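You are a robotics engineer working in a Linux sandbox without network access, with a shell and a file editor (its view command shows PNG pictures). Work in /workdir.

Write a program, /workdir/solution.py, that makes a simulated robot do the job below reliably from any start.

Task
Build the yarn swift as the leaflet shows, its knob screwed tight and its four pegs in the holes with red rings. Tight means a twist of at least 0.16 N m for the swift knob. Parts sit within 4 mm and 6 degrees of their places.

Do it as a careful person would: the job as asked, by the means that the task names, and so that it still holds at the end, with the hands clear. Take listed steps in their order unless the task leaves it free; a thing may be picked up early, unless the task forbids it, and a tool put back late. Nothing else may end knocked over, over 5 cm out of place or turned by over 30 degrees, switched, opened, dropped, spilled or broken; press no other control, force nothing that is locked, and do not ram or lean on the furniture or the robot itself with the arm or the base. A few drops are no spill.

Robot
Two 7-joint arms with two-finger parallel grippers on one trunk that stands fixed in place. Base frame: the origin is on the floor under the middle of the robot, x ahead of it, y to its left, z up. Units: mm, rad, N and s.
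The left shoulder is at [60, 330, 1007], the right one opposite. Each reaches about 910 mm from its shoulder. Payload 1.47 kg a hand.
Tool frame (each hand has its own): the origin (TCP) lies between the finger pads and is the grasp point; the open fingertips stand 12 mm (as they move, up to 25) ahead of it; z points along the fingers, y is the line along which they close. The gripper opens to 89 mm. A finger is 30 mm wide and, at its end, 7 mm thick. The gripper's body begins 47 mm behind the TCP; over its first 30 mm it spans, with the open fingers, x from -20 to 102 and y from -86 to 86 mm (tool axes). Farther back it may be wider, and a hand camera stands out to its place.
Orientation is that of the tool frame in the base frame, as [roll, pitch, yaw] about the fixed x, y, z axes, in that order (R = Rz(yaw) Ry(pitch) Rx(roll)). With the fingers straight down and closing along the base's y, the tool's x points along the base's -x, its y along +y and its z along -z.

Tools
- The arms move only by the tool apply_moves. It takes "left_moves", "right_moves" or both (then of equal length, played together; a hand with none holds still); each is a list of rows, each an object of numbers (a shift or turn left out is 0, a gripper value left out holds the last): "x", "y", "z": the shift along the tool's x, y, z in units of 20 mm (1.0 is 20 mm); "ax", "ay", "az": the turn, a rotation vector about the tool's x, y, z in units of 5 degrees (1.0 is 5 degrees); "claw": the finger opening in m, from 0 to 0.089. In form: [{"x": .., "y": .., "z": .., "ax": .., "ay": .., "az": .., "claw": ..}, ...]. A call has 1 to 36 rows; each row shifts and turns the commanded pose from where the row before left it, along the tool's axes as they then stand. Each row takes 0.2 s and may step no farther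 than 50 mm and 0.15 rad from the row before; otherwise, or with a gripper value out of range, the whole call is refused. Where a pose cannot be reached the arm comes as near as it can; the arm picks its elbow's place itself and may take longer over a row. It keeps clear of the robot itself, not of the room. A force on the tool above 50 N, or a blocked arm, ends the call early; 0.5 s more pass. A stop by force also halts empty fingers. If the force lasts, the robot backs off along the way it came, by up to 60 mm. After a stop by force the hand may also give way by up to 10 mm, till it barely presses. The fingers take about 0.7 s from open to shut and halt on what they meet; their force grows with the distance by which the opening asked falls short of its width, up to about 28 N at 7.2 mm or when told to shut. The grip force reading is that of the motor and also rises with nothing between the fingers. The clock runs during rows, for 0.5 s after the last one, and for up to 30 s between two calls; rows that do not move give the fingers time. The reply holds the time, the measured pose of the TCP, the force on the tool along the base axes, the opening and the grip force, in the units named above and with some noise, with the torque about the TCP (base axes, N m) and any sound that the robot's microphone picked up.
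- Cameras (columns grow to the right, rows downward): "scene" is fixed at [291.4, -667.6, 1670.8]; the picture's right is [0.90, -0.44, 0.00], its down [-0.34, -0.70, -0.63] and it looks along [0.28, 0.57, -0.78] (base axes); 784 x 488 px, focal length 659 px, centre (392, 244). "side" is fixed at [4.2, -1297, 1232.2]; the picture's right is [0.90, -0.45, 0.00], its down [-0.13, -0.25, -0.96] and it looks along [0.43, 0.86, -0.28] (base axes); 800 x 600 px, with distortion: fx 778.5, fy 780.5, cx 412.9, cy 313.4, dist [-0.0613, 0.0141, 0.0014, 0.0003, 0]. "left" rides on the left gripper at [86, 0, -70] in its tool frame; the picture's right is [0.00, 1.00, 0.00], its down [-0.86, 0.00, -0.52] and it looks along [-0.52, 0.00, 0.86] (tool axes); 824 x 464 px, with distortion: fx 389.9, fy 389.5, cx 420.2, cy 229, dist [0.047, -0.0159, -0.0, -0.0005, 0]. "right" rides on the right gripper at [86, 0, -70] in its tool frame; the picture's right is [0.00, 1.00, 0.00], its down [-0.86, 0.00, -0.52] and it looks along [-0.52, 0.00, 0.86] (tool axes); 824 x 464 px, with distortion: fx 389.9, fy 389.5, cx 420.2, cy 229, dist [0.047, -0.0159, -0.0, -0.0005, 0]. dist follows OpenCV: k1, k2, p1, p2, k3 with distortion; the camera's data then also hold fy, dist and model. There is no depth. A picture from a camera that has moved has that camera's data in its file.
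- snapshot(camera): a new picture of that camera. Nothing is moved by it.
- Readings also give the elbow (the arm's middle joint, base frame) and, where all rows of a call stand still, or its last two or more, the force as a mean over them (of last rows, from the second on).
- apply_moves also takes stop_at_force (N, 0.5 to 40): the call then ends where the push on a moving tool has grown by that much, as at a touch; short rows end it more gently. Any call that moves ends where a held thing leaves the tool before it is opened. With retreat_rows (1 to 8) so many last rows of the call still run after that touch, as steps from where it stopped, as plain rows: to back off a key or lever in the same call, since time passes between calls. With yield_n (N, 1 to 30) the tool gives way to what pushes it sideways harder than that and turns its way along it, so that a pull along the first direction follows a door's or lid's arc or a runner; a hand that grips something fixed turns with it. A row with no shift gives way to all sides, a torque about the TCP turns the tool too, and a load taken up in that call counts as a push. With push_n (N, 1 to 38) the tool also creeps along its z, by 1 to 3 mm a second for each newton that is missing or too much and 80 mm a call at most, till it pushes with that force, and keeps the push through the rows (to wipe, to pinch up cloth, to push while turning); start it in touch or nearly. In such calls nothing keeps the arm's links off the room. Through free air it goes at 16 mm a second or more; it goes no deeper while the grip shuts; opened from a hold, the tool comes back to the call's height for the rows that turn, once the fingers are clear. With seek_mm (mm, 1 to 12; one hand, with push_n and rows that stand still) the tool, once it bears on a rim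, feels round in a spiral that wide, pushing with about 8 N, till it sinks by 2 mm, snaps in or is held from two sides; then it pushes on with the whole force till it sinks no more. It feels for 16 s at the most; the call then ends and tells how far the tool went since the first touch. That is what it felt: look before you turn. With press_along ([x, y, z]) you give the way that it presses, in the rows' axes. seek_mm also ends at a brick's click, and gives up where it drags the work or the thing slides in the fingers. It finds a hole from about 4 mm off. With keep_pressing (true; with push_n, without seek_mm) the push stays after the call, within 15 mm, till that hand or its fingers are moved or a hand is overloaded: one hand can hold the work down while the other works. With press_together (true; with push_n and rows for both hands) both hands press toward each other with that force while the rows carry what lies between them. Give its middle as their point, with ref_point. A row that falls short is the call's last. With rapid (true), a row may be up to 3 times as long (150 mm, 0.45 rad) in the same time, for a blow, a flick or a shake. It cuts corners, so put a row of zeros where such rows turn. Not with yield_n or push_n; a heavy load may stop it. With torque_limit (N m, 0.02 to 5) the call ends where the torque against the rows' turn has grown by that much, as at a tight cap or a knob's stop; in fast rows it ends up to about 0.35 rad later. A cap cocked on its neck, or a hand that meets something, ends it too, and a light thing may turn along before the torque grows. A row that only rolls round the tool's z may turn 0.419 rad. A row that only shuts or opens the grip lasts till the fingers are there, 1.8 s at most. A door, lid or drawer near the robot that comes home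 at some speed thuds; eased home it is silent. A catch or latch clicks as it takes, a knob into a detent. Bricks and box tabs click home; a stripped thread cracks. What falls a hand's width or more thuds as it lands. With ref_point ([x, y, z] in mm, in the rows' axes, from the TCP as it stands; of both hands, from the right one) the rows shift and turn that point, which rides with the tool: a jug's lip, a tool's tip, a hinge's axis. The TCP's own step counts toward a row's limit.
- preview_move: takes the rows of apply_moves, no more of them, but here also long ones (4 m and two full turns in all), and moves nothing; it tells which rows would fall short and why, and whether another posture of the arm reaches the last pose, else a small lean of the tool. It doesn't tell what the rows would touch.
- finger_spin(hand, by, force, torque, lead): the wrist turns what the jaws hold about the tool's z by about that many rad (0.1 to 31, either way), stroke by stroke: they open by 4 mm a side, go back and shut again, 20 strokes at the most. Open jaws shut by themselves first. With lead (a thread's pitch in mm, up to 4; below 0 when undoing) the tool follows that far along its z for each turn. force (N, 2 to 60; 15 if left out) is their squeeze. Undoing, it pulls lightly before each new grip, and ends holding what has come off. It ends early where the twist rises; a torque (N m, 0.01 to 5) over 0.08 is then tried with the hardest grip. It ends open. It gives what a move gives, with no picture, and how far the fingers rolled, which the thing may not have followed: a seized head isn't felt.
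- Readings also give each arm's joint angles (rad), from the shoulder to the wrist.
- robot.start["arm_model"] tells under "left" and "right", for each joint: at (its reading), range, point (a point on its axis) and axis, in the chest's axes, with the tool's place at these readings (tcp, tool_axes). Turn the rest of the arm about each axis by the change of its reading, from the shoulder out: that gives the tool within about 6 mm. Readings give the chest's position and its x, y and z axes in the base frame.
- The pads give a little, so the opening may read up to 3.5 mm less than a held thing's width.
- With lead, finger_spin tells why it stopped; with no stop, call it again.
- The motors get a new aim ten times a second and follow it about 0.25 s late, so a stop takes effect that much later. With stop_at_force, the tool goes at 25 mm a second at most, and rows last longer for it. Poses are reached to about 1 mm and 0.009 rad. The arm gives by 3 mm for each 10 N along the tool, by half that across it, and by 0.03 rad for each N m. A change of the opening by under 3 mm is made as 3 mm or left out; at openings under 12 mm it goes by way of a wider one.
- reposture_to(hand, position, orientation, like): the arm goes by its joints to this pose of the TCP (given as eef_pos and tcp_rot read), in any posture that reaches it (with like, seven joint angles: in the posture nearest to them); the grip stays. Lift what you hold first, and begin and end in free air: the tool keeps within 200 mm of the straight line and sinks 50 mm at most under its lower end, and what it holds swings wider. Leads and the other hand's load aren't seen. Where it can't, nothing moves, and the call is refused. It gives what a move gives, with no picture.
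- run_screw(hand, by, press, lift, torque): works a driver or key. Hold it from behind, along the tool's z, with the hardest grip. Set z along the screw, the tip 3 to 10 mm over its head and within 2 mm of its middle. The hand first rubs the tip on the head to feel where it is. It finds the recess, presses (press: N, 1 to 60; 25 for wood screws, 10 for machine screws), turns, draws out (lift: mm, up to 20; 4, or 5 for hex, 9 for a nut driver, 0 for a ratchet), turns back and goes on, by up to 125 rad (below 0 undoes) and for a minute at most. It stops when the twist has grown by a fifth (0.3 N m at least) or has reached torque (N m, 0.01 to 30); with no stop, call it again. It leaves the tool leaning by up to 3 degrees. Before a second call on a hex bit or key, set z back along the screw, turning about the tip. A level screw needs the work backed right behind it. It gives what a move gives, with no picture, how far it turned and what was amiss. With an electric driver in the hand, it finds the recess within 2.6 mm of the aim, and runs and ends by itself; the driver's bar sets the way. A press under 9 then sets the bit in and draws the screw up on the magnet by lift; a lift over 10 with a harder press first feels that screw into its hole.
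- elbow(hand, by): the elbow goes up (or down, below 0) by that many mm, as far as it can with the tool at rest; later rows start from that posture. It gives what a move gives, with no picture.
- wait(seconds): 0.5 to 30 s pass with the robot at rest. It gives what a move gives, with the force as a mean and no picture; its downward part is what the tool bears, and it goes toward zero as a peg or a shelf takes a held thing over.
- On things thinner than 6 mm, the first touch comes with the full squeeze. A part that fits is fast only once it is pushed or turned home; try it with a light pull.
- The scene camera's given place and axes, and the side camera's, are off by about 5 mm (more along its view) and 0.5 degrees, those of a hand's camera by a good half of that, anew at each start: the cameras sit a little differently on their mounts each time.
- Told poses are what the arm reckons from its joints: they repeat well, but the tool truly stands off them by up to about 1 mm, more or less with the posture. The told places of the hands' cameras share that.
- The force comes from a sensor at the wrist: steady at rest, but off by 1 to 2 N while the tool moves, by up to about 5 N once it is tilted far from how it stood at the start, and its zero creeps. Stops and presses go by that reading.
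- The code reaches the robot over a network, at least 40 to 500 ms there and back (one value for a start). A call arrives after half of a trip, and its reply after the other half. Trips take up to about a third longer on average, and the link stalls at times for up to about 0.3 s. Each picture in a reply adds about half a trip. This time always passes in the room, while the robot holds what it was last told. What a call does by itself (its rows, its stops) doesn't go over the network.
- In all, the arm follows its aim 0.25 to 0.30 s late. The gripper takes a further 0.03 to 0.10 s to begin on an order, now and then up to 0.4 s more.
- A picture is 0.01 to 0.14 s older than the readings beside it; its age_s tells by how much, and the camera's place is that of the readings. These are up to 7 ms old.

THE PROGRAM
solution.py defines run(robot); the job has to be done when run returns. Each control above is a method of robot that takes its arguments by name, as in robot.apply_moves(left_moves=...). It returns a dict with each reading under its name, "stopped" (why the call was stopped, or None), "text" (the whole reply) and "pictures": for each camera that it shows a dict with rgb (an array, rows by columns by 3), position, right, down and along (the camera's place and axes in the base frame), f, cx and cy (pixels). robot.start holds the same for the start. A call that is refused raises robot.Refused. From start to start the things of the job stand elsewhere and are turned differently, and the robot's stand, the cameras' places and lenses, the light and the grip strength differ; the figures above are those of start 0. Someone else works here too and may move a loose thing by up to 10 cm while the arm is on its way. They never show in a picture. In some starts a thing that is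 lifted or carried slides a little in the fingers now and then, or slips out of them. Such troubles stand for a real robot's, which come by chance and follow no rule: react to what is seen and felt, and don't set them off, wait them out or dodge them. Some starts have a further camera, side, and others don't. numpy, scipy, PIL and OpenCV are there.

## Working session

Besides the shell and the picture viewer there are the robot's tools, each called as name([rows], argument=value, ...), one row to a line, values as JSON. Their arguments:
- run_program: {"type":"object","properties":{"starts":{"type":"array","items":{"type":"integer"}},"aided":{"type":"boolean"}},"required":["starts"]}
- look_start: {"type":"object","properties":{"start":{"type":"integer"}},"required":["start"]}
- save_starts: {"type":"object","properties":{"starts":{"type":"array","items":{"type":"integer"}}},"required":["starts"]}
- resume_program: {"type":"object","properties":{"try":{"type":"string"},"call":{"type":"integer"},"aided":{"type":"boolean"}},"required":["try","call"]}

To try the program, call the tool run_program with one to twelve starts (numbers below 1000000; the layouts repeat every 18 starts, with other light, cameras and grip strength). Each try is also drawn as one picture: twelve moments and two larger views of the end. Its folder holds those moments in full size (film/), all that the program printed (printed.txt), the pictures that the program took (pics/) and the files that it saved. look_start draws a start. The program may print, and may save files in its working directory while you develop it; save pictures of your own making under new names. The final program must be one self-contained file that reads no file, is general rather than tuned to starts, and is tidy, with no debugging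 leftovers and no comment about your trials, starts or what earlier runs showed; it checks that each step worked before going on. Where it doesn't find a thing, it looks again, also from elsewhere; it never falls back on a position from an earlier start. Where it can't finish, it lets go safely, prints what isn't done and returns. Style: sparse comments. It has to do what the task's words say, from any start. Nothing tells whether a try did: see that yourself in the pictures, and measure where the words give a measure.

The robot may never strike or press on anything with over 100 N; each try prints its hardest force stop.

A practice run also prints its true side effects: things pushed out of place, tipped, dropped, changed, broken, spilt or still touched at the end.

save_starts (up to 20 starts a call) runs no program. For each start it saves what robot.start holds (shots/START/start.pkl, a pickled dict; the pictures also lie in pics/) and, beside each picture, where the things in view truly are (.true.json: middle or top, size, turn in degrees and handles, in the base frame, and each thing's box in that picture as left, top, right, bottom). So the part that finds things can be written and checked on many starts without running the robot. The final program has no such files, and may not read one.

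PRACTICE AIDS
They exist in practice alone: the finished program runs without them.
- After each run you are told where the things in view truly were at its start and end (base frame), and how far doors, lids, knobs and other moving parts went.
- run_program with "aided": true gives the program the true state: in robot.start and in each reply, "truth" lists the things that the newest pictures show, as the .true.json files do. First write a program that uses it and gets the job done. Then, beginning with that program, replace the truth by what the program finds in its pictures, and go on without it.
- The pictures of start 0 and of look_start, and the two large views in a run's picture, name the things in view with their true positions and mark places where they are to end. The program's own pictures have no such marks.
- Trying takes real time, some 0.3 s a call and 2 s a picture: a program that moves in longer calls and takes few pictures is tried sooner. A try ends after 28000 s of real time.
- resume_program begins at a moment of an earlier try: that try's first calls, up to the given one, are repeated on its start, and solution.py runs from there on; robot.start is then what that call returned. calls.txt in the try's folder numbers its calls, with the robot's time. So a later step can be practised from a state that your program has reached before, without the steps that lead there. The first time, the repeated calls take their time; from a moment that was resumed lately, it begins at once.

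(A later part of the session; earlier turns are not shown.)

View /workdir/v/a.png

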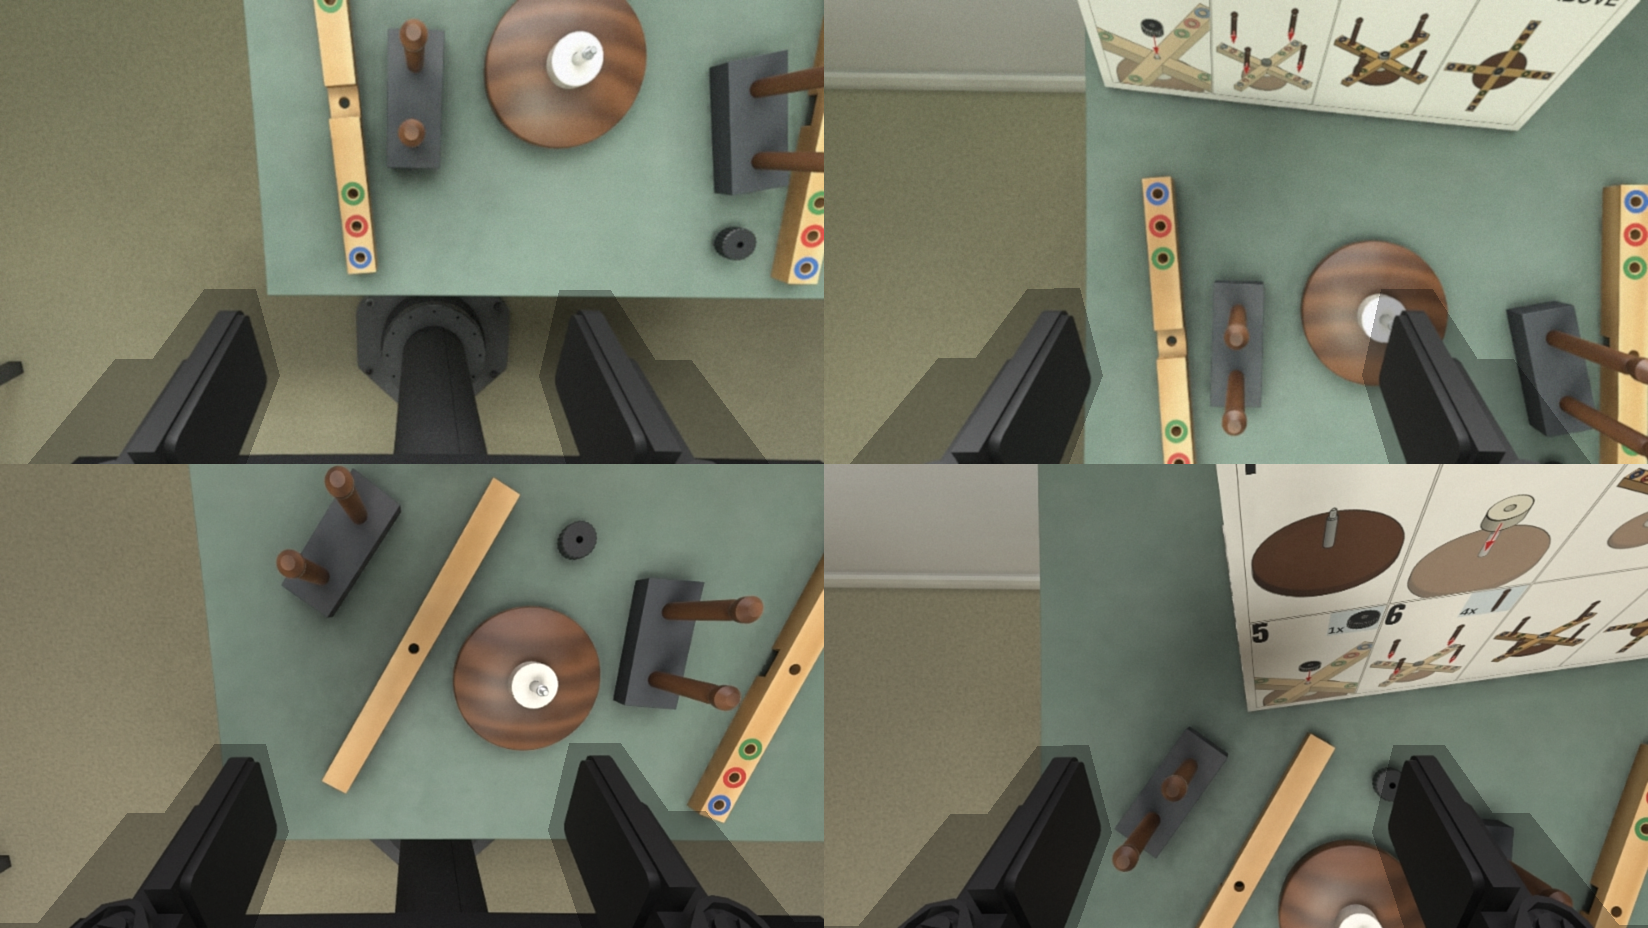

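```bash
cd /workdir; ls; ls src dev runs; wc -l src/*.py; cat src/a_base.py src/b_view.py
```

```text
__pycache__
dev
old
pics
runs
shots
solution.py
src
start0
v
dev:
benches.pkl
build.sh
cam.py
data.py
lib0.py
lib1.py
lib2.py
m1.py
m2.py
m3.py
mont.py
off.py
plot_layouts.py
t1.py
t10.py
t11.py
t12.py
t2.py
t3.py
t4.py
t5.py
t6.py
t7.py
t8.py
t9.py
tr.sh
trace.py
x1.py
x2.py
x3.py
x4.py
x5.py
xlib.py

runs:
002_start0
003_start0
004_start0
005_start0
006_start0
007_start0
008_start0
009_start0
010_start0
011_start0
012_start18
012_start19
012_start20
012_start21
012_start22
012_start23
012_start24
012_start25
012_start26
013_start27
013_start28
013_start29
013_start30
013_start31
013_start32
013_start33
013_start34
013_start35
014_start0
015_start0
016_start0
017_start0
018_start0
019_start0
020_start36
021_start36
022_start36
023_start36
024_start37
024_start38
024_start39
024_start40
024_start41
024_start42

src:
a_base.py
b_view.py
c_fit.py
d_search.py
e_hand.py
f_bench.py
g_job.py
  100 src/a_base.py
  114 src/b_view.py
  101 src/c_fit.py
  153 src/d_search.py
  149 src/e_hand.py
  188 src/f_bench.py
  246 src/g_job.py
 1051 total
"""Builds the yarn swift: bearing ring, lower arm, upper arm, knob, then four pegs in the red-ringed holes."""
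import copy
import itertools

import cv2
import numpy as np
from scipy import ndimage
from scipy.optimize import least_squares, linear_sum_assignment
from scipy.spatial.transform import Rotation

# Sizes of the parts in mm. The swift's arms are called bars here, to tell them from the robot's.
BASE_R, BASE_H, SPINDLE_R, SHOULDER_H, STUD_H = 71.9, 30.0, 5.0, 67.0, 76.0
RING_R, RING_H = 21.0, 16.0
KNOB_R, KNOB_H = 16.0, 18.0
BAR_HALF, BAR_R, BAR_H, NOTCH_H = 165.0, 14.0, 20.0, 10.0
HOLE_R, MARK_R = 5.4, 11.5
GREEN, RED, BLUE = 85.0, 117.0, 149.0
PEG_R, PEG_H, HEAD_R, HEAD_H, TENON_R, TENON_H, BLOCK_H = 8.0, 106.0, 9.5, 100.7, 5.0, 14.0, 24.0
UP = np.array([0.0, 0.0, 1.0])


class Trouble(Exception):
    """A step went wrong; it may be tried again."""


def way(angle):
    angle = np.radians(angle)
    return np.stack([np.cos(angle), np.sin(angle), np.zeros_like(angle)], -1)


def bearing(v):
    return np.degrees(np.arctan2(v[..., 1], v[..., 0]))


def wrap(angle, period=360.0):
    return (angle + period / 2) % period - period / 2


def apart(a, b):
    return np.hypot(a[..., 0] - b[..., 0], a[..., 1] - b[..., 1])


def unit(v):
    return v / np.linalg.norm(v, axis=-1, keepdims=True)


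def at(p, z):
    return np.array([p[0], p[1], z], float)


def ramp(x, low, high):
    return np.clip((x - low) / (high - low), 0, 1)


def facing(heading, tilt=0.0):
    """Tool axes: fingers down, the camera on the side of heading, the fingers leaning that way by tilt."""
    return Rotation.from_euler('ZXY', np.stack(np.broadcast_arrays(heading, 180, tilt), -1), degrees=True).as_matrix()


def fingertips(opening):
    """How far the fingertips stand ahead of the TCP."""
    return np.sqrt(55 ** 2 - (opening / 2 - 9) ** 2) - 30


class Frame:
    """A place and three axes."""

    def __init__(self, origin, axes=None):
        self.origin = np.array(origin, float)
        self.axes = np.eye(3) if axes is None else axes

    @classmethod
    def level(cls, origin, yaw=0.0):
        return cls(origin, Rotation.from_euler('z', yaw, degrees=True).as_matrix())

    @classmethod
    def posed(cls, pose):
        return cls(pose[:3], facing(*pose[3:]))

    def out(self, points):
        return self.origin + np.asarray(points, float) @ self.axes.T

    def into(self, points):
        return (points - self.origin) @ self.axes

    def carry(self, frame):
        return Frame(self.out(frame.origin), self.axes @ frame.axes)

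    def relative(self, frame):
        return Frame(self.into(frame.origin), self.axes.T @ frame.axes)

    @property
    def yaw(self):
        return bearing(self.axes[:, 0])

    @property
    def lean(self):
        return np.degrees(np.arccos(np.clip(self.axes[2, 2], -1, 1)))


class Camera:
    """What is learnt about a hand's camera: how it sits on its mount, and how the table's colour looks to it."""

    def __init__(self):
        self.mount = np.zeros(6)
        self.table = None


class View:
    """A hand's picture as warmth, greenness and lightness, each relative to the table."""

    def __init__(self, picture, camera):
        self.camera = camera
        self.told = np.array(picture['position'], float), np.array([picture[k] for k in ('right', 'down', 'along')], float)
        self.lens = np.array([[picture['f'], 0, picture['cx']], [0, picture.get('fy', picture['f']), picture['cy']], [0, 0, 1.0]])
        self.dist = np.array(picture.get('dist', [0] * 5), float)
        self.set_mount(camera.mount)
        r, g, b = cv2.split(np.log(cv2.GaussianBlur(np.asarray(picture['rgb'], np.float32), (0, 0), 0.7) + 6))
        colour = np.dstack([r - b, g - (r + b) / 2, (r + g + b) / 3])
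        self.clear = np.ones(r.shape, np.float32)
        self.warm, self.green, self.light = cv2.split(colour - self.table_colour(colour))

    def set_mount(self, mount):
        place, axes = self.told
        self.place = place + mount[:3] @ axes
        self.axes = Rotation.from_rotvec(mount[3:], degrees=True).as_matrix() @ axes

    def table_colour(self, colour):
        """The table is the greenest large area; its colour is followed from picture to picture."""
        px = cv2.blur(colour, (7, 7))[::4, ::4].reshape(-1, 3)
        if self.camera.table is None:
            self.camera.table = np.median(px[px[:, 1] > np.percentile(px[:, 1], 70)], 0)
        for _ in range(3):
            off = px - self.camera.table
            green = px[(np.abs(off[:, 0]) < 0.15) & (off[:, 1] > -0.022) & (off[:, 1] < 0.045)]
            if len(green) > 1500:
                self.camera.table = np.median(green, 0)
        return self.camera.table

    def behind(self, bodies):
        """The same view with these convex bodies masked out."""
        view = copy.copy(self)
        view.clear = self.clear.copy()
        for body in bodies:
            ahead = body[(body - self.place) @ self.axes[2] > 15]
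            if len(ahead):
                cv2.fillConvexPoly(view.clear, cv2.convexHull(self.project(ahead).round().astype(np.int32)), 0.0)
        return view

    def project(self, points):
        p = (points - self.place) @ self.axes.T
        x, y = (np.clip(p[..., k] / np.maximum(p[..., 2], 1e-3), -9, 9) for k in (0, 1))
        k1, k2, p1, p2, k3 = self.dist
        r2 = np.minimum(x * x + y * y, 2.0)
        k = 1 + r2 * (k1 + r2 * (k2 + r2 * k3))
        u = x * k + 2 * p1 * x * y + p2 * (r2 + 2 * x * x)
        v = y * k + 2 * p2 * x * y + p1 * (r2 + 2 * y * y)
        return np.stack([u, v], -1) * np.diag(self.lens)[:2] + self.lens[:2, 2]

    def rays(self, pixels):
        flat = cv2.undistortPoints(np.array(pixels, float).reshape(-1, 1, 2), self.lens, self.dist)[:, 0]
        return unit(np.c_[flat, np.ones(len(flat))] @ self.axes)

    def on_level(self, rays, z):
        return self.place + rays * (z - self.place[2]) / rays[..., 2:]

    def grain(self, point):
        """The size of a pixel at this point."""
        return np.linalg.norm(point - self.place) / self.lens[0, 0]

    def sample(self, points, *images):
        """Each image at these points, and last whether the point is in clear view."""
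        uv = self.project(points).astype(np.float32)
        grid = uv.reshape(-1, uv.shape[-2], 2)
        return [cv2.remap(image, grid, None, cv2.INTER_LINEAR).reshape(uv.shape[:-1]) for image in (*images, self.clear)]

    def edges(self, image, points, outward, reach):
        """Rays to where the image falls most steeply going outward near each point; which have such a fall; which are in view."""
        pixel = self.grain(points.mean(0))
        steps = np.arange(-reach - 2 * pixel, reach + 2.1 * pixel, pixel / 2)
        values, clear = self.sample(points[:, None] + steps[:, None] * outward[:, None], image)
        fall = -7 * ndimage.gaussian_filter1d(values, 1.5, axis=1, order=1, mode='nearest')
        fall[ndimage.minimum_filter1d(clear, 9, axis=1) < 0.99] = 0
        rows, k = np.arange(len(points)), 3 + np.argmax(fall[:, 3:-3], 1)
        before, peak, after = fall[rows, k - 1], fall[rows, k], fall[rows, k + 1]
        good = (peak > 0.12) & (peak >= before) & (peak >= after) & (before * after > 0)
        shift = steps[k] + pixel / 4 * (before - after) / np.minimum(before - 2 * peak + after, -1e-9)
        return unit(points + np.where(good, shift, 0)[:, None] * outward - self.place), good, clear.min(1) > 0.99

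    def mix(self, warm, green, light):
        return warm * self.warm + green * self.green + light * self.light

    def walnut(self):
        return ramp(self.warm, 0.14, 0.28) * ramp(0.1 * self.warm - self.green, 0.11, 0.15)

    def beech(self):
        return ramp(self.warm, 0.3, 0.42) * ramp(0.1 * self.warm - self.green, 0.15, 0.11)

    def grey(self):
        return ramp(np.abs(self.warm - 0.03), 0.25, 0.15) * ramp(-self.green, 0.04, 0.08) * ramp(-self.green, 0.22, 0.17)

    def white(self):
        return self.grey() * ramp(self.light, -0.05, 0.2)

    def black(self):
        return self.grey() * ramp(self.light, 0.1, -0.1)

    def thing(self):
        return np.max([self.walnut(), self.beech(), self.grey()], 0)

    def bare(self):
        return ramp(np.abs(self.warm), 0.25, 0.15) * ramp(np.abs(self.green - 0.01), 0.075, 0.045)
```

```bash
cd /workdir; cat src/c_fit.py src/d_search.py
```

```text
# Mixes of warmth, greenness and lightness in which a material stands out from what lies round it.
BROWN, WHITE, BLACK, SHADE, WOOD = (1, -3, 0), (-1, -3, 1), (-1, -3, -1), (0, 0, -1), (1, 0, 1)
PAINT = {GREEN: (-0.6, 2, 0), RED: (0, -2, 0), BLUE: (-0.7, 0, 0)}


# A shape lists a part's outlines as seen from an eye, in the part's frame: colour, points, outward, tangent.
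def rim(colour, radius, z, x=0.0, count=40):
    spokes = way(np.arange(count) * 360 / count)
    return colour, [x, 0, z] + radius * spokes, spokes, np.cross(UP, spokes)


def drum(colour, foot, top, eye, count=40):
    """The outline of a drum between two circles (radius, height): its foot where the wall faces the eye, elsewhere its top."""
    _, points, spokes, tangents = rim(colour, *top, count=count)
    wall = np.sum((eye - points) * ((top[1] - foot[1]) * spokes + (foot[0] - top[0]) * UP), 1) > 0
    return colour, np.where(wall[:, None], foot[0] * spokes + foot[1] * UP, points), spokes, tangents


def arc(outline, keep):
    return (outline[0], *(a[keep] for a in outline[1:]))


def flanks(colour, radius, low, high, eye, count=20):
    half = np.degrees(np.arccos(min(radius / np.hypot(*eye[:2]), 1)))
    spokes = np.repeat(way(bearing(eye) + np.array([half, -half])), count, 0)
    return colour, radius * spokes + np.tile(np.linspace(low, high, count), 2)[:, None] * UP, spokes, np.tile(UP, (2 * count, 1))


def passes(points, eye, z):
    """How far from the axis the eye's rays to these points cross the level z."""
    return apart(points + (eye - points) * (z - points[:, 2:]) / (eye[2] - points[:, 2:]), np.zeros(2))


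def base_shape(eye):
    return [drum(BROWN, (BASE_R - 0.6, 3), (BASE_R, 16.5), eye, 72)]


def ring_shape(eye):
    return [drum(WHITE, (RING_R, 0), (RING_R, RING_H), eye), rim(SHADE, SPINDLE_R, RING_H, count=20)]


def knob_shape(eye):
    return [drum(BLACK, (KNOB_R - 2, 0), (KNOB_R - 0.3, KNOB_H), eye), rim(SHADE, 2.7, KNOB_H, count=20)]


def bar_shape(eye):
    return [rim(PAINT[r], MARK_R, BAR_H, x=side * r, count=24) for r in PAINT for side in (-1, 1)]


def front(outline, eye):
    return arc(outline, np.sum((eye - outline[1]) * outline[2], 1) > 0)


def peg_shape(eye):
    head = rim(BROWN, HEAD_R, HEAD_H, count=24)
    below = flanks(BROWN, PEG_R, TENON_H + 3, HEAD_H - 16, eye), front(rim(BROWN, PEG_R, TENON_H, count=24), eye)
    return [arc(head, passes(head[1], eye, HEAD_H - 20) > PEG_R + 2), *(arc(o, passes(o[1], eye, HEAD_H) > HEAD_R + 1) for o in below)]


def loose_peg_shape(eye):
    tenon = front(rim(BROWN, TENON_R, 0.0, count=24), eye)
    return [*peg_shape(eye), arc(tenon, passes(tenon[1], eye, TENON_H) > PEG_R + 0.7)]


def fit(views, shape, frame, slack, reach):
    """Moves a part's frame till its outlines lie on edges in the views. Slack is how freely it may shift (mm) and turn (degrees).

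    Also gives how many points of the outline were met, and how many were in view."""
    stiffness = np.diag(1 / np.r_[slack[:3], np.radians(slack[3:])] ** 2)
    moved, met, visible = np.zeros(6), 0, 0
    for span in (reach, reach / 2, 1.0, 1.0):
        rows, visible = [], 0
        for view in views:
            for colour, points, outward, tangent in shape(frame.into(view.place)):
                world = frame.out(points)
                if len(points) and view.sample(world)[0].any():
                    rays, good, clear = view.edges(view.mix(*colour), world, outward @ frame.axes.T, span)
                    normals = unit(np.cross(rays, tangent @ frame.axes.T))
                    grain = np.full(len(points), 0.1 + 0.4 * view.grain(world.mean(0)))
                    rows.append(np.c_[points, normals, normals @ view.place, grain][good])
                    visible += np.sum(clear | good)
        rows = np.vstack(rows + [np.zeros((0, 8))])
        if len(rows) < 8:
            return frame, 0, visible
        points, normals, level, grain = rows[:, :3], rows[:, 3:6], rows[:, 6], rows[:, 7]
        for tolerance in np.geomspace(span + 0.1, 0.1, 6):
            miss = np.sum(frame.out(points) * normals, 1) - level
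            weight = 1 / (grain ** 2 + (miss * grain / (grain + tolerance)) ** 2)
            slope = np.c_[normals @ frame.axes, np.cross(points, normals @ frame.axes)]
            step = -np.linalg.solve(slope.T * weight @ slope + stiffness, slope.T * weight @ miss + stiffness @ moved)
            moved += step
            frame = frame.carry(Frame(step[:3], Rotation.from_rotvec(step[3:]).as_matrix()))
        met = np.sum(np.abs(miss) < 2 * grain)
    return frame, met, visible


FIXED = 1e-3
STANDING = np.array([20, 20, FIXED, FIXED, FIXED, FIXED])
LYING = np.array([20, 20, FIXED, FIXED, FIXED, 10])


def blobs(mask):
    """Middle and radius, in pixels, of each roundish patch."""
    found = []
    for outline in cv2.findContours(mask.astype(np.uint8), cv2.RETR_EXTERNAL, cv2.CHAIN_APPROX_NONE)[0]:
        hull = cv2.convexHull(outline)
        if len(hull) > 5:
            middle, axes, _ = cv2.fitEllipse(hull)
            if min(axes) > max(7, 0.45 * max(axes)) and cv2.contourArea(hull) > 0.65 * axes[0] * axes[1]:
                found.append((np.array(middle), max(axes) / 2))
    return found


def bar_ends(view):
    """Where the green, red and blue ring of each bar end in view lie; their spacing tells how far off they are."""
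    seen = view.clear > 0
    greens = blobs(seen & (view.mix(*PAINT[GREEN]) > 0.2))
    blues = blobs(seen & (view.warm < -0.2) & (view.green < -0.06) & (view.light > -0.7))
    ends = []
    for (red, size), (green, a), (blue, b) in itertools.product(blobs(seen & (view.green < -0.25)), greens, blues):
        gap = np.linalg.norm(blue - green)
        if 2.5 < gap / size < 7 and np.linalg.norm((green + blue) / 2 - red) < 0.12 * gap and max(a, b, size) < 1.6 * min(a, b, size):
            rays = view.rays([green, red, blue])
            if rays[:, 2].max() < -0.4:
                slopes = rays / -rays[:, 2:]
                ends.append(view.place + slopes * (BLUE - GREEN) / apart(slopes[0], slopes[2]))
    return ends


def spot_bars(views, z):
    """The bars that lie level with their undersides at this height, the most often seen first."""
    top, groups = z + BAR_H, []
    for view in views:
        for end in bar_ends(view):
            if abs(end[1, 2] - top) < 0.07 * (view.place[2] - top):
                green, red, blue = view.on_level(end - view.place, top)
                axis = unit(blue - green)
                same = [g for g in groups if apart(g[0][0] - RED * g[0][1], red - RED * axis) < 20 and abs(g[0][1] @ axis) > 0.97]
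                if not same:
                    groups.append([])
                (same or groups)[-1].append((red, axis))
    bars = []
    for group in sorted(groups, key=len, reverse=True):
        reds, axes = map(np.array, zip(*group))
        ahead = axes @ axes[0] > 0
        red = np.median(reds[ahead], 0)
        axis = unit(np.median(axes, 0) if ahead.all() else red - np.median(reds[~ahead], 0))
        bars.append(Frame.level(at(red - RED * axis, z), bearing(axis)))
    return bars


def circle_ray(view, colour, radius, centre, reach, least):
    """The ray to the middle of a level circle that is expected about here, if enough of it is seen."""
    frame, met, _ = fit([view], lambda eye: [rim(colour, radius, 0.0)], Frame(centre), STANDING, reach)
    return unit(frame.origin - view.place) if met > 40 * least else None


def notch_up(views, bar):
    """Whether the middle hole opens into a notch: it is then seen lower than the bar's top."""
    top, votes = bar.origin + UP * BAR_H, 0.0
    for view in views:
        ray = circle_ray(view, SHADE, HOLE_R, top - UP * NOTCH_H / 2, 5, 0.5)
        if ray is not None:
            votes += apart(view.on_level(ray, top[2]), top) - apart(view.on_level(ray, top[2] - NOTCH_H), top)
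    return votes > 0


def calibrate(views, bars):
    """Sets the cameras' mounts so that all views agree on the bars' rings. Gives the height at which the bars lie."""
    cameras = list(dict.fromkeys(view.camera for view in views))
    seen = []
    for view, (k, bar) in itertools.product(views, enumerate(bars)):
        rays = {x: circle_ray(view, PAINT[abs(x)], MARK_R, bar.out([x, 0, BAR_H]), 6, 0.75) for r in PAINT for x in (r, -r)}
        along = [x for x in rays if rays[x] is not None]
        if len(along) > 1:
            seen.append((view, k, np.array(along)[:, None], np.array([rays[x] for x in along]) @ view.axes.T))
    if not seen:
        raise Trouble('the coloured rings are not seen')
    n = 6 * len(cameras)

    def misses(q):
        mounts, poses = q[:n].reshape(-1, 6), q[n + 1:].reshape(-1, 3)
        out = [(mounts / [6, 6, 6, 1, 1, 1]).ravel()]
        for view, k, along, rays in seen:
            view.set_mount(mounts[cameras.index(view.camera)])
            points = at(poses[k], q[n] + BAR_H) + along * way(poses[k, 2])
            out.append(np.cross(points - view.place, rays @ view.axes).ravel())
        return np.concatenate(out)
    q = np.concatenate([*(c.mount for c in cameras), bars[0].origin[2:], *([*b.origin[:2], b.yaw] for b in bars)])
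    for scale in (3.0, 0.6):
        q = least_squares(misses, q, loss='cauchy', f_scale=scale, max_nfev=25).x
    for camera, mount in zip(cameras, q[:n].reshape(-1, 6)):
        camera.mount = mount
    for view in views:
        view.set_mount(view.camera.mount)
    return q[n]


class Grid:
    """A square raster on the table."""

    def __init__(self, low, high, step):
        self.low, self.step = np.array(low[:2], float), step
        x, y = (np.arange(low[k], high[k], step, dtype=np.float32) for k in (0, 1))
        self.points = np.dstack([*np.meshgrid(x, y, indexing='ij'), np.zeros((len(x), len(y)), np.float32)])

    def cells(self, points):
        return np.clip(np.round((points[..., :2] - self.low) / self.step), 0, np.array(self.points.shape[:2]) - 1).astype(np.int32)

    def read(self, values, points):
        return values[tuple(np.moveaxis(self.cells(points), -1, 0))]

    def cover(self, body):
        mask = np.zeros(self.points.shape[:2], np.uint8)
        return cv2.fillConvexPoly(mask, cv2.convexHull(self.cells(body)[:, ::-1].copy()), 1) > 0

    def widen(self, values, radius):
        size = 2 * round(radius / self.step) + 1
        return cv2.dilate(values.astype(np.float32), cv2.getStructuringElement(cv2.MORPH_ELLIPSE, (size, size)))

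    def mean(self, values, radius, hollow=0.0):
        """Mean over a disc or an annulus round each cell."""
        n = int(radius / self.step)
        r = np.hypot(*np.mgrid[-n:n + 1, -n:n + 1]) * self.step
        kernel = ((r <= radius) & (r >= hollow)).astype(np.float32)
        return cv2.filter2D(values.astype(np.float32), -1, kernel / kernel.sum())

    def consensus(self, views, colours, heights):
        """For each colour, how much of it the views see above each cell at these heights; last, how many views see there."""
        total = 0
        for view in views:
            images = [colour(view) * view.clear for colour in colours]
            seen = np.mean([view.sample(self.points + UP * z, *images) for z in heights], 0)
            total = total + seen * ramp(-unit(self.points + UP * heights[0] - view.place)[..., 2], 0.45, 0.7)
        return [*(total[:-1] / np.maximum(total[-1], 0.3)), total[-1]]

    def peaks(self, score, least, spacing):
        top = (score > least) & (score == ndimage.maximum_filter(score, int(2 * spacing / self.step)))
        found = []
        for point in self.points[top][np.argsort(-score[top])].astype(float):
            if all(apart(point, other) > spacing for other in found):
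                found.append(point)
        return found

    def discs(self, views, colour, radius, z):
        share, bare, count = self.consensus(views, (colour, View.bare), [z])
        around = self.mean(share + 0.3 * (1 - bare) * (count > 0.3), radius + 16, radius + 8)
        return self.peaks(self.mean(share, radius - 2, 0.4 * radius) - around, 0.35, radius)

    def rods(self, views, colour, heights):
        share, count = self.consensus(views, (colour,), heights)
        return self.peaks((self.mean(share, 5) - self.mean(share, 26, 18)) * (count > 1.2), 0.4, 22)
```

```bash
cd /workdir; cat src/e_hand.py src/f_bench.py
```

```text
def finger_bodies(opening):
    """Boxes round the fingers and their links, in the tool frame."""
    boxes = ((2, -30, 12), (-22, -60, 20), (-46, -66, 42))
    return [np.array(list(itertools.product((-18, 18), side * (opening / 2 + np.array([-2, thick])), fingertips(opening) + np.array([front, back]))))
            for side in (-1, 1) for front, back, thick in boxes]


def hand_points(opening):
    """Points on the underside of the fingers, the camera and the wrist, in the tool frame."""
    profile = ((0, fingertips(opening)), (7, fingertips(opening)), (14, 0), (27, -20), (41, -34))
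    fingers = [(x, side * (opening / 2 + y), z) for x in (-15, 0, 15) for side in (-1, 1) for y, z in profile]
    body = list(itertools.product(np.linspace(-20, 102, 8), np.linspace(-45, 45, 6), [-47]))
    return np.vstack([fingers, body, 60 * way(np.arange(0, 360, 20.0)) - 90 * UP])


def nearest_on(course, point):
    """The frame on this course that lies nearest to the point."""
    options = []
    for a, b in zip(course, course[1:]):
        line = b.origin - a.origin
        share = np.clip((point - a.origin) @ line / max(line @ line, 1e-9), 0, 1)
        turn = Rotation.from_matrix(a.axes.T @ b.axes).as_rotvec()
        options.append(Frame(a.origin + share * line, a.axes @ Rotation.from_rotvec(share * turn).as_matrix()))
    return min(options, key=lambda frame: np.linalg.norm(frame.origin - point))


class Hand:
    """One arm. A pose is x, y, z of the TCP, then heading and tilt in degrees. A held part's frame is given in the tool frame."""

    def __init__(self, robot, side):
        self.robot, self.side, self.sign = robot, side, 1 if side == 'left' else -1
        self.reply, self.camera, self.held = robot.start, Camera(), None
        self.shoulder = robot.start['chest position'] + np.array([60, 330 * self.sign, 0]) @ np.array(robot.start['chest axes'])
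        self.aim = self.tool

    def read(self, name):
        return np.array(self.reply[f'{self.side}_{name}'], float)

    @property
    def tool(self):
        return Frame(self.read('eef_pos'), Rotation.from_euler('xyz', self.read('tcp_rot')).as_matrix())

    @property
    def opening(self):
        return float(self.read('opening'))

    @property
    def force(self):
        return self.read('mean force' if self.side + '_mean force' in self.reply else 'contact_force')

    @property
    def load(self):
        """Where the held part is."""
        return self.tool.carry(self.held.frame)

    @property
    def pose(self):
        return self.pose_of(self.aim)

    def pose_of(self, frame):
        """The frame as a pose, its heading counted the way the wrist stands now."""
        now = self.azimuth(self.aim.origin) + self.sign * np.degrees(self.read('joint angles')[6])
        heading = now + wrap(bearing(frame.axes[:, 1]) + 90 - now)
        return np.r_[frame.origin, heading, np.degrees(np.arcsin(frame.axes[2, 0]))]

    def azimuth(self, point):
        return bearing(point[..., :3] - self.shoulder)

    def spare(self, poses):
        """How much farther the arm could stretch at these poses."""
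        fingers, line = facing(poses[:, 3], poses[:, 4])[..., 2], poses[:, :3] - self.shoulder
        return 649 - np.hypot(np.sum(line * fingers, 1) - 247, np.linalg.norm(np.cross(line, fingers), axis=1) - 76)

    def send(self, frames, claw=None, **options):
        """Moves through the frames, one row each. Tells whether the move was cut short."""
        for first in range(0, len(frames), 36):
            course = [self.aim, *frames[first:first + 36]]
            rows = []
            for a, b in zip(course, course[1:]):
                step = a.relative(b)
                turn = Rotation.from_matrix(step.axes).as_rotvec(degrees=True)
                rows.append(dict(zip(('x', 'y', 'z', 'ax', 'ay', 'az'), np.r_[step.origin / 20, turn / 5].tolist())))
            if claw is not None:
                rows[0]['claw'] = claw / 1000
            self.reply = self.robot.apply_moves(**{self.side + '_moves': rows}, **options)
            if self.reply['stopped'] or 'push_n' in options or 'out of reach' in self.reply['text']:
                self.aim = nearest_on(course, self.tool.origin) if 'on the row' in self.reply['text'] else self.tool
                return True
            self.aim = course[-1]
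        return False

    def move(self, *poses, **options):
        frames, last = [], self.pose
        for pose in poses:
            change = np.asarray(pose, float) - last
            count = int(max(1, np.ceil(np.linalg.norm(change[:3]) / 40), np.ceil(np.hypot(*change[3:]) / 8)))
            frames += map(Frame.posed, np.linspace(last, last + change, count + 1)[1:])
            last = last + change
        return self.send(frames, **options)

    def shift(self, by, step=15.0, **options):
        """Moves straight and comes to rest."""
        count = int(max(1, np.ceil(np.linalg.norm(by) / step)))
        frames = [Frame(p, self.aim.axes) for p in np.linspace(self.aim.origin, self.aim.origin + by, count + 1)[1:]]
        return self.send(frames + frames[-1:] * 2, **options)

    def settle(self, goal, point=np.zeros(3)):
        """Goes to a frame close by, and makes up for what the readings say this point of the tool is still off."""
        pose = self.pose_of(goal)
        stopped = self.move(pose, pose, pose)
        goal = self.aim
        for _ in range(2):
            shift = goal.out(point) - self.tool.out(point)
            turn = Rotation.from_matrix(goal.axes @ self.tool.axes.T).as_rotvec(degrees=True)
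            shift, turn = shift * (np.abs(shift) > [0.6, 0.6, 1.5]), turn * (np.abs(turn) > [0.6, 0.6, 0.35])
            if stopped or not (shift.any() or turn.any()):
                break
            axes = Rotation.from_rotvec(-turn, degrees=True).as_matrix() @ goal.axes
            self.aim = Frame(goal.out(point) - shift - axes @ point, axes)
            stopped = self.move(pose, pose, pose)

    def sink(self, depth, limit):
        """Goes down by this much unless something bears the tool, and tells whether it does. A stop that does not recur was noise."""
        end, stops = self.aim.origin[2] - depth, [np.inf]
        while self.shift(UP * (end - self.aim.origin[2]), 2.0, stop_at_force=limit):
            stops.append(self.tool.origin[2])
            if stops[-1] > stops[-2] - 0.7 or 'as much as was asked' not in str(self.reply['stopped']):
                return True
        return False

    def press(self, force, **options):
        self.send([self.aim] * 3, push_n=force, press_along=(-self.aim.axes[2]).tolist(), **options)

    def spin(self, **options):
        self.reply = self.robot.finger_spin(hand=self.side, **options)
        self.aim = self.tool

    def grip(self, width):
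        self.send([self.aim], claw=width)

    def rest(self):
        self.reply = self.robot.wait(seconds=0.5)

    def view(self, picture):
        return View(picture, self.camera).behind(map(self.tool.out, finger_bodies(self.opening)))

    def look(self):
        self.rest()
        return self.view(self.robot.snapshot(camera=self.side)['pictures'][self.side])
def prism(radius, height, length=0.0):
    """Points round the foot and the top of a drum, or of a bar of this half length."""
    foot = radius * way(np.arange(0, 360, 22.5))
    if length:
        foot = np.array(list(itertools.product(np.linspace(-length, length, 17), (-radius, radius), [0])))
    return np.vstack([foot, foot + UP * height])


class Kind:
    """A sort of part: how it looks, its convex bodies, how high it sits on the swift and how it may be held."""

    def __init__(self, name, shape, bodies, seat=0.0, tilts=(0, 10, 20), offsets=(0,)):
        self.name, self.shape, self.bodies, self.seat = name, shape, bodies, seat
        length, self.width, height = np.ptp(bodies[0], axis=0)
        self.long = length > 2 * self.width
        self.holds = [self.hold(tilt, offset, height) for tilt in tilts for offset in offsets]

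    def hold(self, tilt, offset, height):
        """The tool's frame on the part: high up on a peg, else with the fingertips just above its underside."""
        axes = facing(0, tilt)
        if height > 50:
            return Frame(UP * (height - 30), axes)
        pad = np.array([-offset, 0, 3 - (fingertips(self.width) - 15) * axes[2, 2] + 15 * axes[2, 0]])
        return Frame(pad - 15 * axes[:, 2], axes)


BASE = Kind('base', base_shape, [prism(BASE_R, BASE_H), prism(SPINDLE_R + 1, STUD_H)], tilts=())
RING = Kind('bearing ring', ring_shape, [prism(RING_R, RING_H)], BASE_H)
LOWER = Kind('lower arm', bar_shape, [prism(BAR_R, BAR_H, BAR_HALF)], BASE_H + RING_H, offsets=(0, 20, -20, 40, -40, 60))
UPPER = Kind('upper arm', bar_shape, LOWER.bodies, LOWER.seat, offsets=(36, 50, 65, -36, -50))
KNOB = Kind('knob', knob_shape, [prism(KNOB_R, KNOB_H)], SHOULDER_H, (0,))
PEG = Kind('peg', peg_shape, [prism(PEG_R, PEG_H)], LOWER.seat + BAR_H - TENON_H, (0, 10, 20, 30))


class Part:
    def __init__(self, kind, frame):
        self.kind, self.frame = kind, frame

    def bodies(self, grow=0.0):
        return [self.frame.out(body + grow * np.sign(np.round(body - body.mean(0), 3))) for body in self.kind.bodies]

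    def on(self, frame):
        return Part(self.kind, frame.carry(self.frame))


def confirm(views, kind, frame, reach=8.0):
    """The part's frame if the views show it about here."""
    frame, met, visible = fit(views, kind.shape, frame, LYING if kind.long else STANDING, reach)
    return frame if met > max(0.42 * visible, 16) else None


class Bench:
    """What stands where on the table. The frames of built parts are given in the swift's frame."""

    def __init__(self):
        self.grid = Grid((180, -760), (1060, 600), 4.0)
        self.z = self.swift = self.clutter = None
        self.loose, self.built = [], [Part(BASE, Frame(np.zeros(3)))]

    @property
    def parts(self):
        return self.loose + [part.on(self.swift) for part in self.built]

    def count(self, kind):
        return sum(part.kind is kind for part in self.built)

    def holes(self):
        """The seats of the pegs that are not yet in."""
        seats = [Frame.level(at(RED * way(angle), PEG.seat), angle) for angle in (0.0, 90.0, 180.0, 270.0)]
        return [seat for seat in seats if all(apart(seat.origin, part.frame.origin) > 20 for part in self.built)]

    def follow_swift(self, views, arm=None):
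        """Finds the swift anew: by its base, or by a bar, if possible the one that points along arm. Tells whether it was found."""
        bars = [part for part in self.built if part.kind.long]
        kind = LOWER if bars else BASE
        arm = arm if len(bars) == 2 and arm is not None else bars[0].frame.yaw if bars else 0.0

        def guesses():
            if self.swift:
                yield from (self.swift.carry(Frame.level(UP * kind.seat, arm + 90 * k)) for k in range(max(1, len(bars))))
            if bars:
                yield from spot_bars(views, self.z + kind.seat)
            else:
                yield from (Frame(at(p, self.z)) for p in self.grid.discs(views, View.walnut, BASE_R, self.z + 25))
        for guess in guesses():
            frame = confirm(views, kind, guess)
            if frame:
                yaw = self.swift.yaw if self.swift else 0.0
                self.swift = Frame.level(at(frame.origin, self.z), yaw + (wrap(frame.yaw - yaw - arm, 180 / len(bars)) if bars else 0))
                return True
        return False

    def take_stock(self, views):
        """Finds the swift, the loose parts and whatever else is in the way."""
        if not self.follow_swift(views):
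            raise Trouble('the base is not seen')
        if self.count(UPPER):
            self.built = [part for part in self.built if part.kind is not PEG]
            self.built += [Part(PEG, seat) for seat in self.holes() if confirm(views, PEG, self.swift.carry(seat), 5)]
        self.loose = []
        fine = Grid((200, -720), (900, 560), 3.0)
        guesses = [(LOWER if notch_up(views, bar) else UPPER, bar) for bar in spot_bars(views, self.z)]
        for kind, colour in ((RING, View.white), (KNOB, View.black)):
            if not self.count(kind):
                guesses += [(kind, Frame(at(p, self.z))) for p in fine.discs(views, colour, kind.width / 2, self.z + 10)[:4]]
        rods = fine.rods(views, View.walnut, self.z + np.linspace(45, 105, 4))
        guesses += [(PEG, Frame(at(p, self.z + BLOCK_H - TENON_H))) for p in rods[:8]]
        for kind, guess in guesses:
            frame = confirm(views, kind, guess)
            if frame and (kind is PEG or all(part.kind is not kind for part in self.parts)):
                if all(apart(frame.origin, part.frame.origin) > 14 for part in self.parts):
                    self.loose.append(Part(kind, frame))
        self.map_clutter(views)

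    def map_clutter(self, views):
        """Heights of the things that are no parts: low where the table is covered, tall for rods, and the leaflet's slope."""
        views = [view.behind(body for part in self.parts for body in part.bodies(2)) for view in views]
        bare, thing, count = self.grid.consensus(views, (View.bare, View.thing), [self.z])
        covered = (bare < 0.4) & (count > 0.3)
        low = ndimage.binary_opening(covered & (thing > 0.4), np.ones((3, 3)))
        wood, count = self.grid.consensus(views, (View.beech,), self.z + np.linspace(80, 160, 5))
        depth, along, _ = np.moveaxis(self.leaflet(covered).into(self.grid.points), -1, 0)
        slope = np.clip(1.4 * (depth + 10), 0, 275) * (np.abs(along) < 230)
        self.clutter = np.maximum(low * np.where((wood > 0.5) & (count > 0.8), 200, 35), slope)

    def leaflet(self, covered):
        """The leaflet's foot: a long straight edge beyond the swift, with bare table before it."""
        window, options = Grid((-120, -240), (121, 241), self.grid.step).points, []
        beyond = (self.grid.points[..., 0] > self.swift.origin[0]) & (np.abs(self.grid.points[..., 1] - self.swift.origin[1]) < 400)
        for yaw in np.arange(-24.0, 25, 2):
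            depth, along, _ = np.moveaxis(Frame.level(np.zeros(3), yaw).into(window), -1, 0)
            kernel = np.sign(depth) * (np.abs(depth) < 24) * (np.abs(along) < 210)
            score = cv2.filter2D(covered.astype(np.float32), -1, kernel) * beyond
            options.append((score.max(), yaw, *self.grid.points.reshape(-1, 3)[score.argmax()]))
        _, yaw, *foot = max(options)
        return Frame.level(foot, yaw)

    def floor(self, *without):
        """The height of whatever is topmost in each cell."""
        top = self.z + self.clutter
        for part, placed in zip(self.loose + self.built, self.parts):
            for body in placed.bodies() if part not in without else ():
                top = np.where(self.grid.cover(body), np.maximum(top, body[:, 2].max()), top)
        return top

    def lack(self, floor, poses, points):
        """How much higher the tool must be at each pose for each of these points of it to clear the floor."""
        world = poses[:, None, :3] + points @ facing(poses[:, 3], poses[:, 4]).transpose(0, 2, 1)
        return self.grid.read(floor, world) - world[..., 2]

    def route(self, hand, goal):
        """Poses that lead up, across and down to the goal, clear of everything."""
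        start = hand.pose
        count = int(np.max(np.abs(goal - start) / [28, 28, np.inf, 7, 7])) + 2
        path = np.linspace(start, goal, count)
        points = np.vstack([hand_points(hand.opening), *(hand.held.bodies() if hand.held else ())])
        need = path[:, 2] + self.lack(self.grid.widen(self.floor(), 20) + 18, path, points).max(1)
        z = np.maximum(ndimage.maximum_filter1d(need, 3), path[:, 2])
        path[:, 2] = np.minimum(np.maximum.accumulate(z), np.maximum.accumulate(z[::-1])[::-1])
        return [path[0], *path, path[-1], goal]


MARGINS = {0: 60, 4: 16, 8: 6, 12: 3, 18: 1.5, 28: 0.7}


class Planner:
    """Rates the ways in which a hand can hold a part at a given place."""

    def __init__(self, bench, *without):
        floor = bench.floor(*without)
        self.bench, self.floors = bench, {margin: bench.grid.widen(floor, margin) for margin in MARGINS}

    def best(self, hand, kind, frame, hold):
        """The lowest cost and its pose. Room round the hand counts most, then reach, then an easy wrist."""
        ahead = hand.azimuth(frame.origin)
        turns = wrap(frame.yaw - ahead + np.array([0, 180])) if kind.long else np.arange(-120.0, 121, 10)
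        poses = np.array([[*Frame.level(frame.origin, ahead + t).out(hold.origin), ahead + t, np.degrees(np.arcsin(hold.axes[2, 0]))] for t in turns])
        points = hand_points(kind.width + 2 * GAP)
        hits = {margin: np.sum(self.bench.lack(floor, poses, points) > 0, 1) for margin, floor in self.floors.items()}
        cost = 4 * hits[0] + sum(weight * (hits[margin] > 0) for margin, weight in MARGINS.items())
        cost += kind.long * (abs(hold.origin[0]) / 5 + 3 * (hold.origin[0] > 5))
        cost += (turns / 90) ** 2 + 20 * ramp(np.abs(turns), 125, 150) + poses[:, 4] / 8 + ramp(apart(poses, hand.shoulder), 380, 250) * 6
        cost += 3 * ramp(hand.spare(poses + np.r_[0, 0, 1, 0, 0] * (self.bench.z + 265 - poses[0, 2])), 15, -25)
        cost += 1000 * (hand.spare(poses + np.r_[0, 0, 85, 0, 0]) < 3) + 1000 * (np.abs(turns) > 150)
        return cost.min(), poses[cost.argmin()]


GAP = 7.0
```

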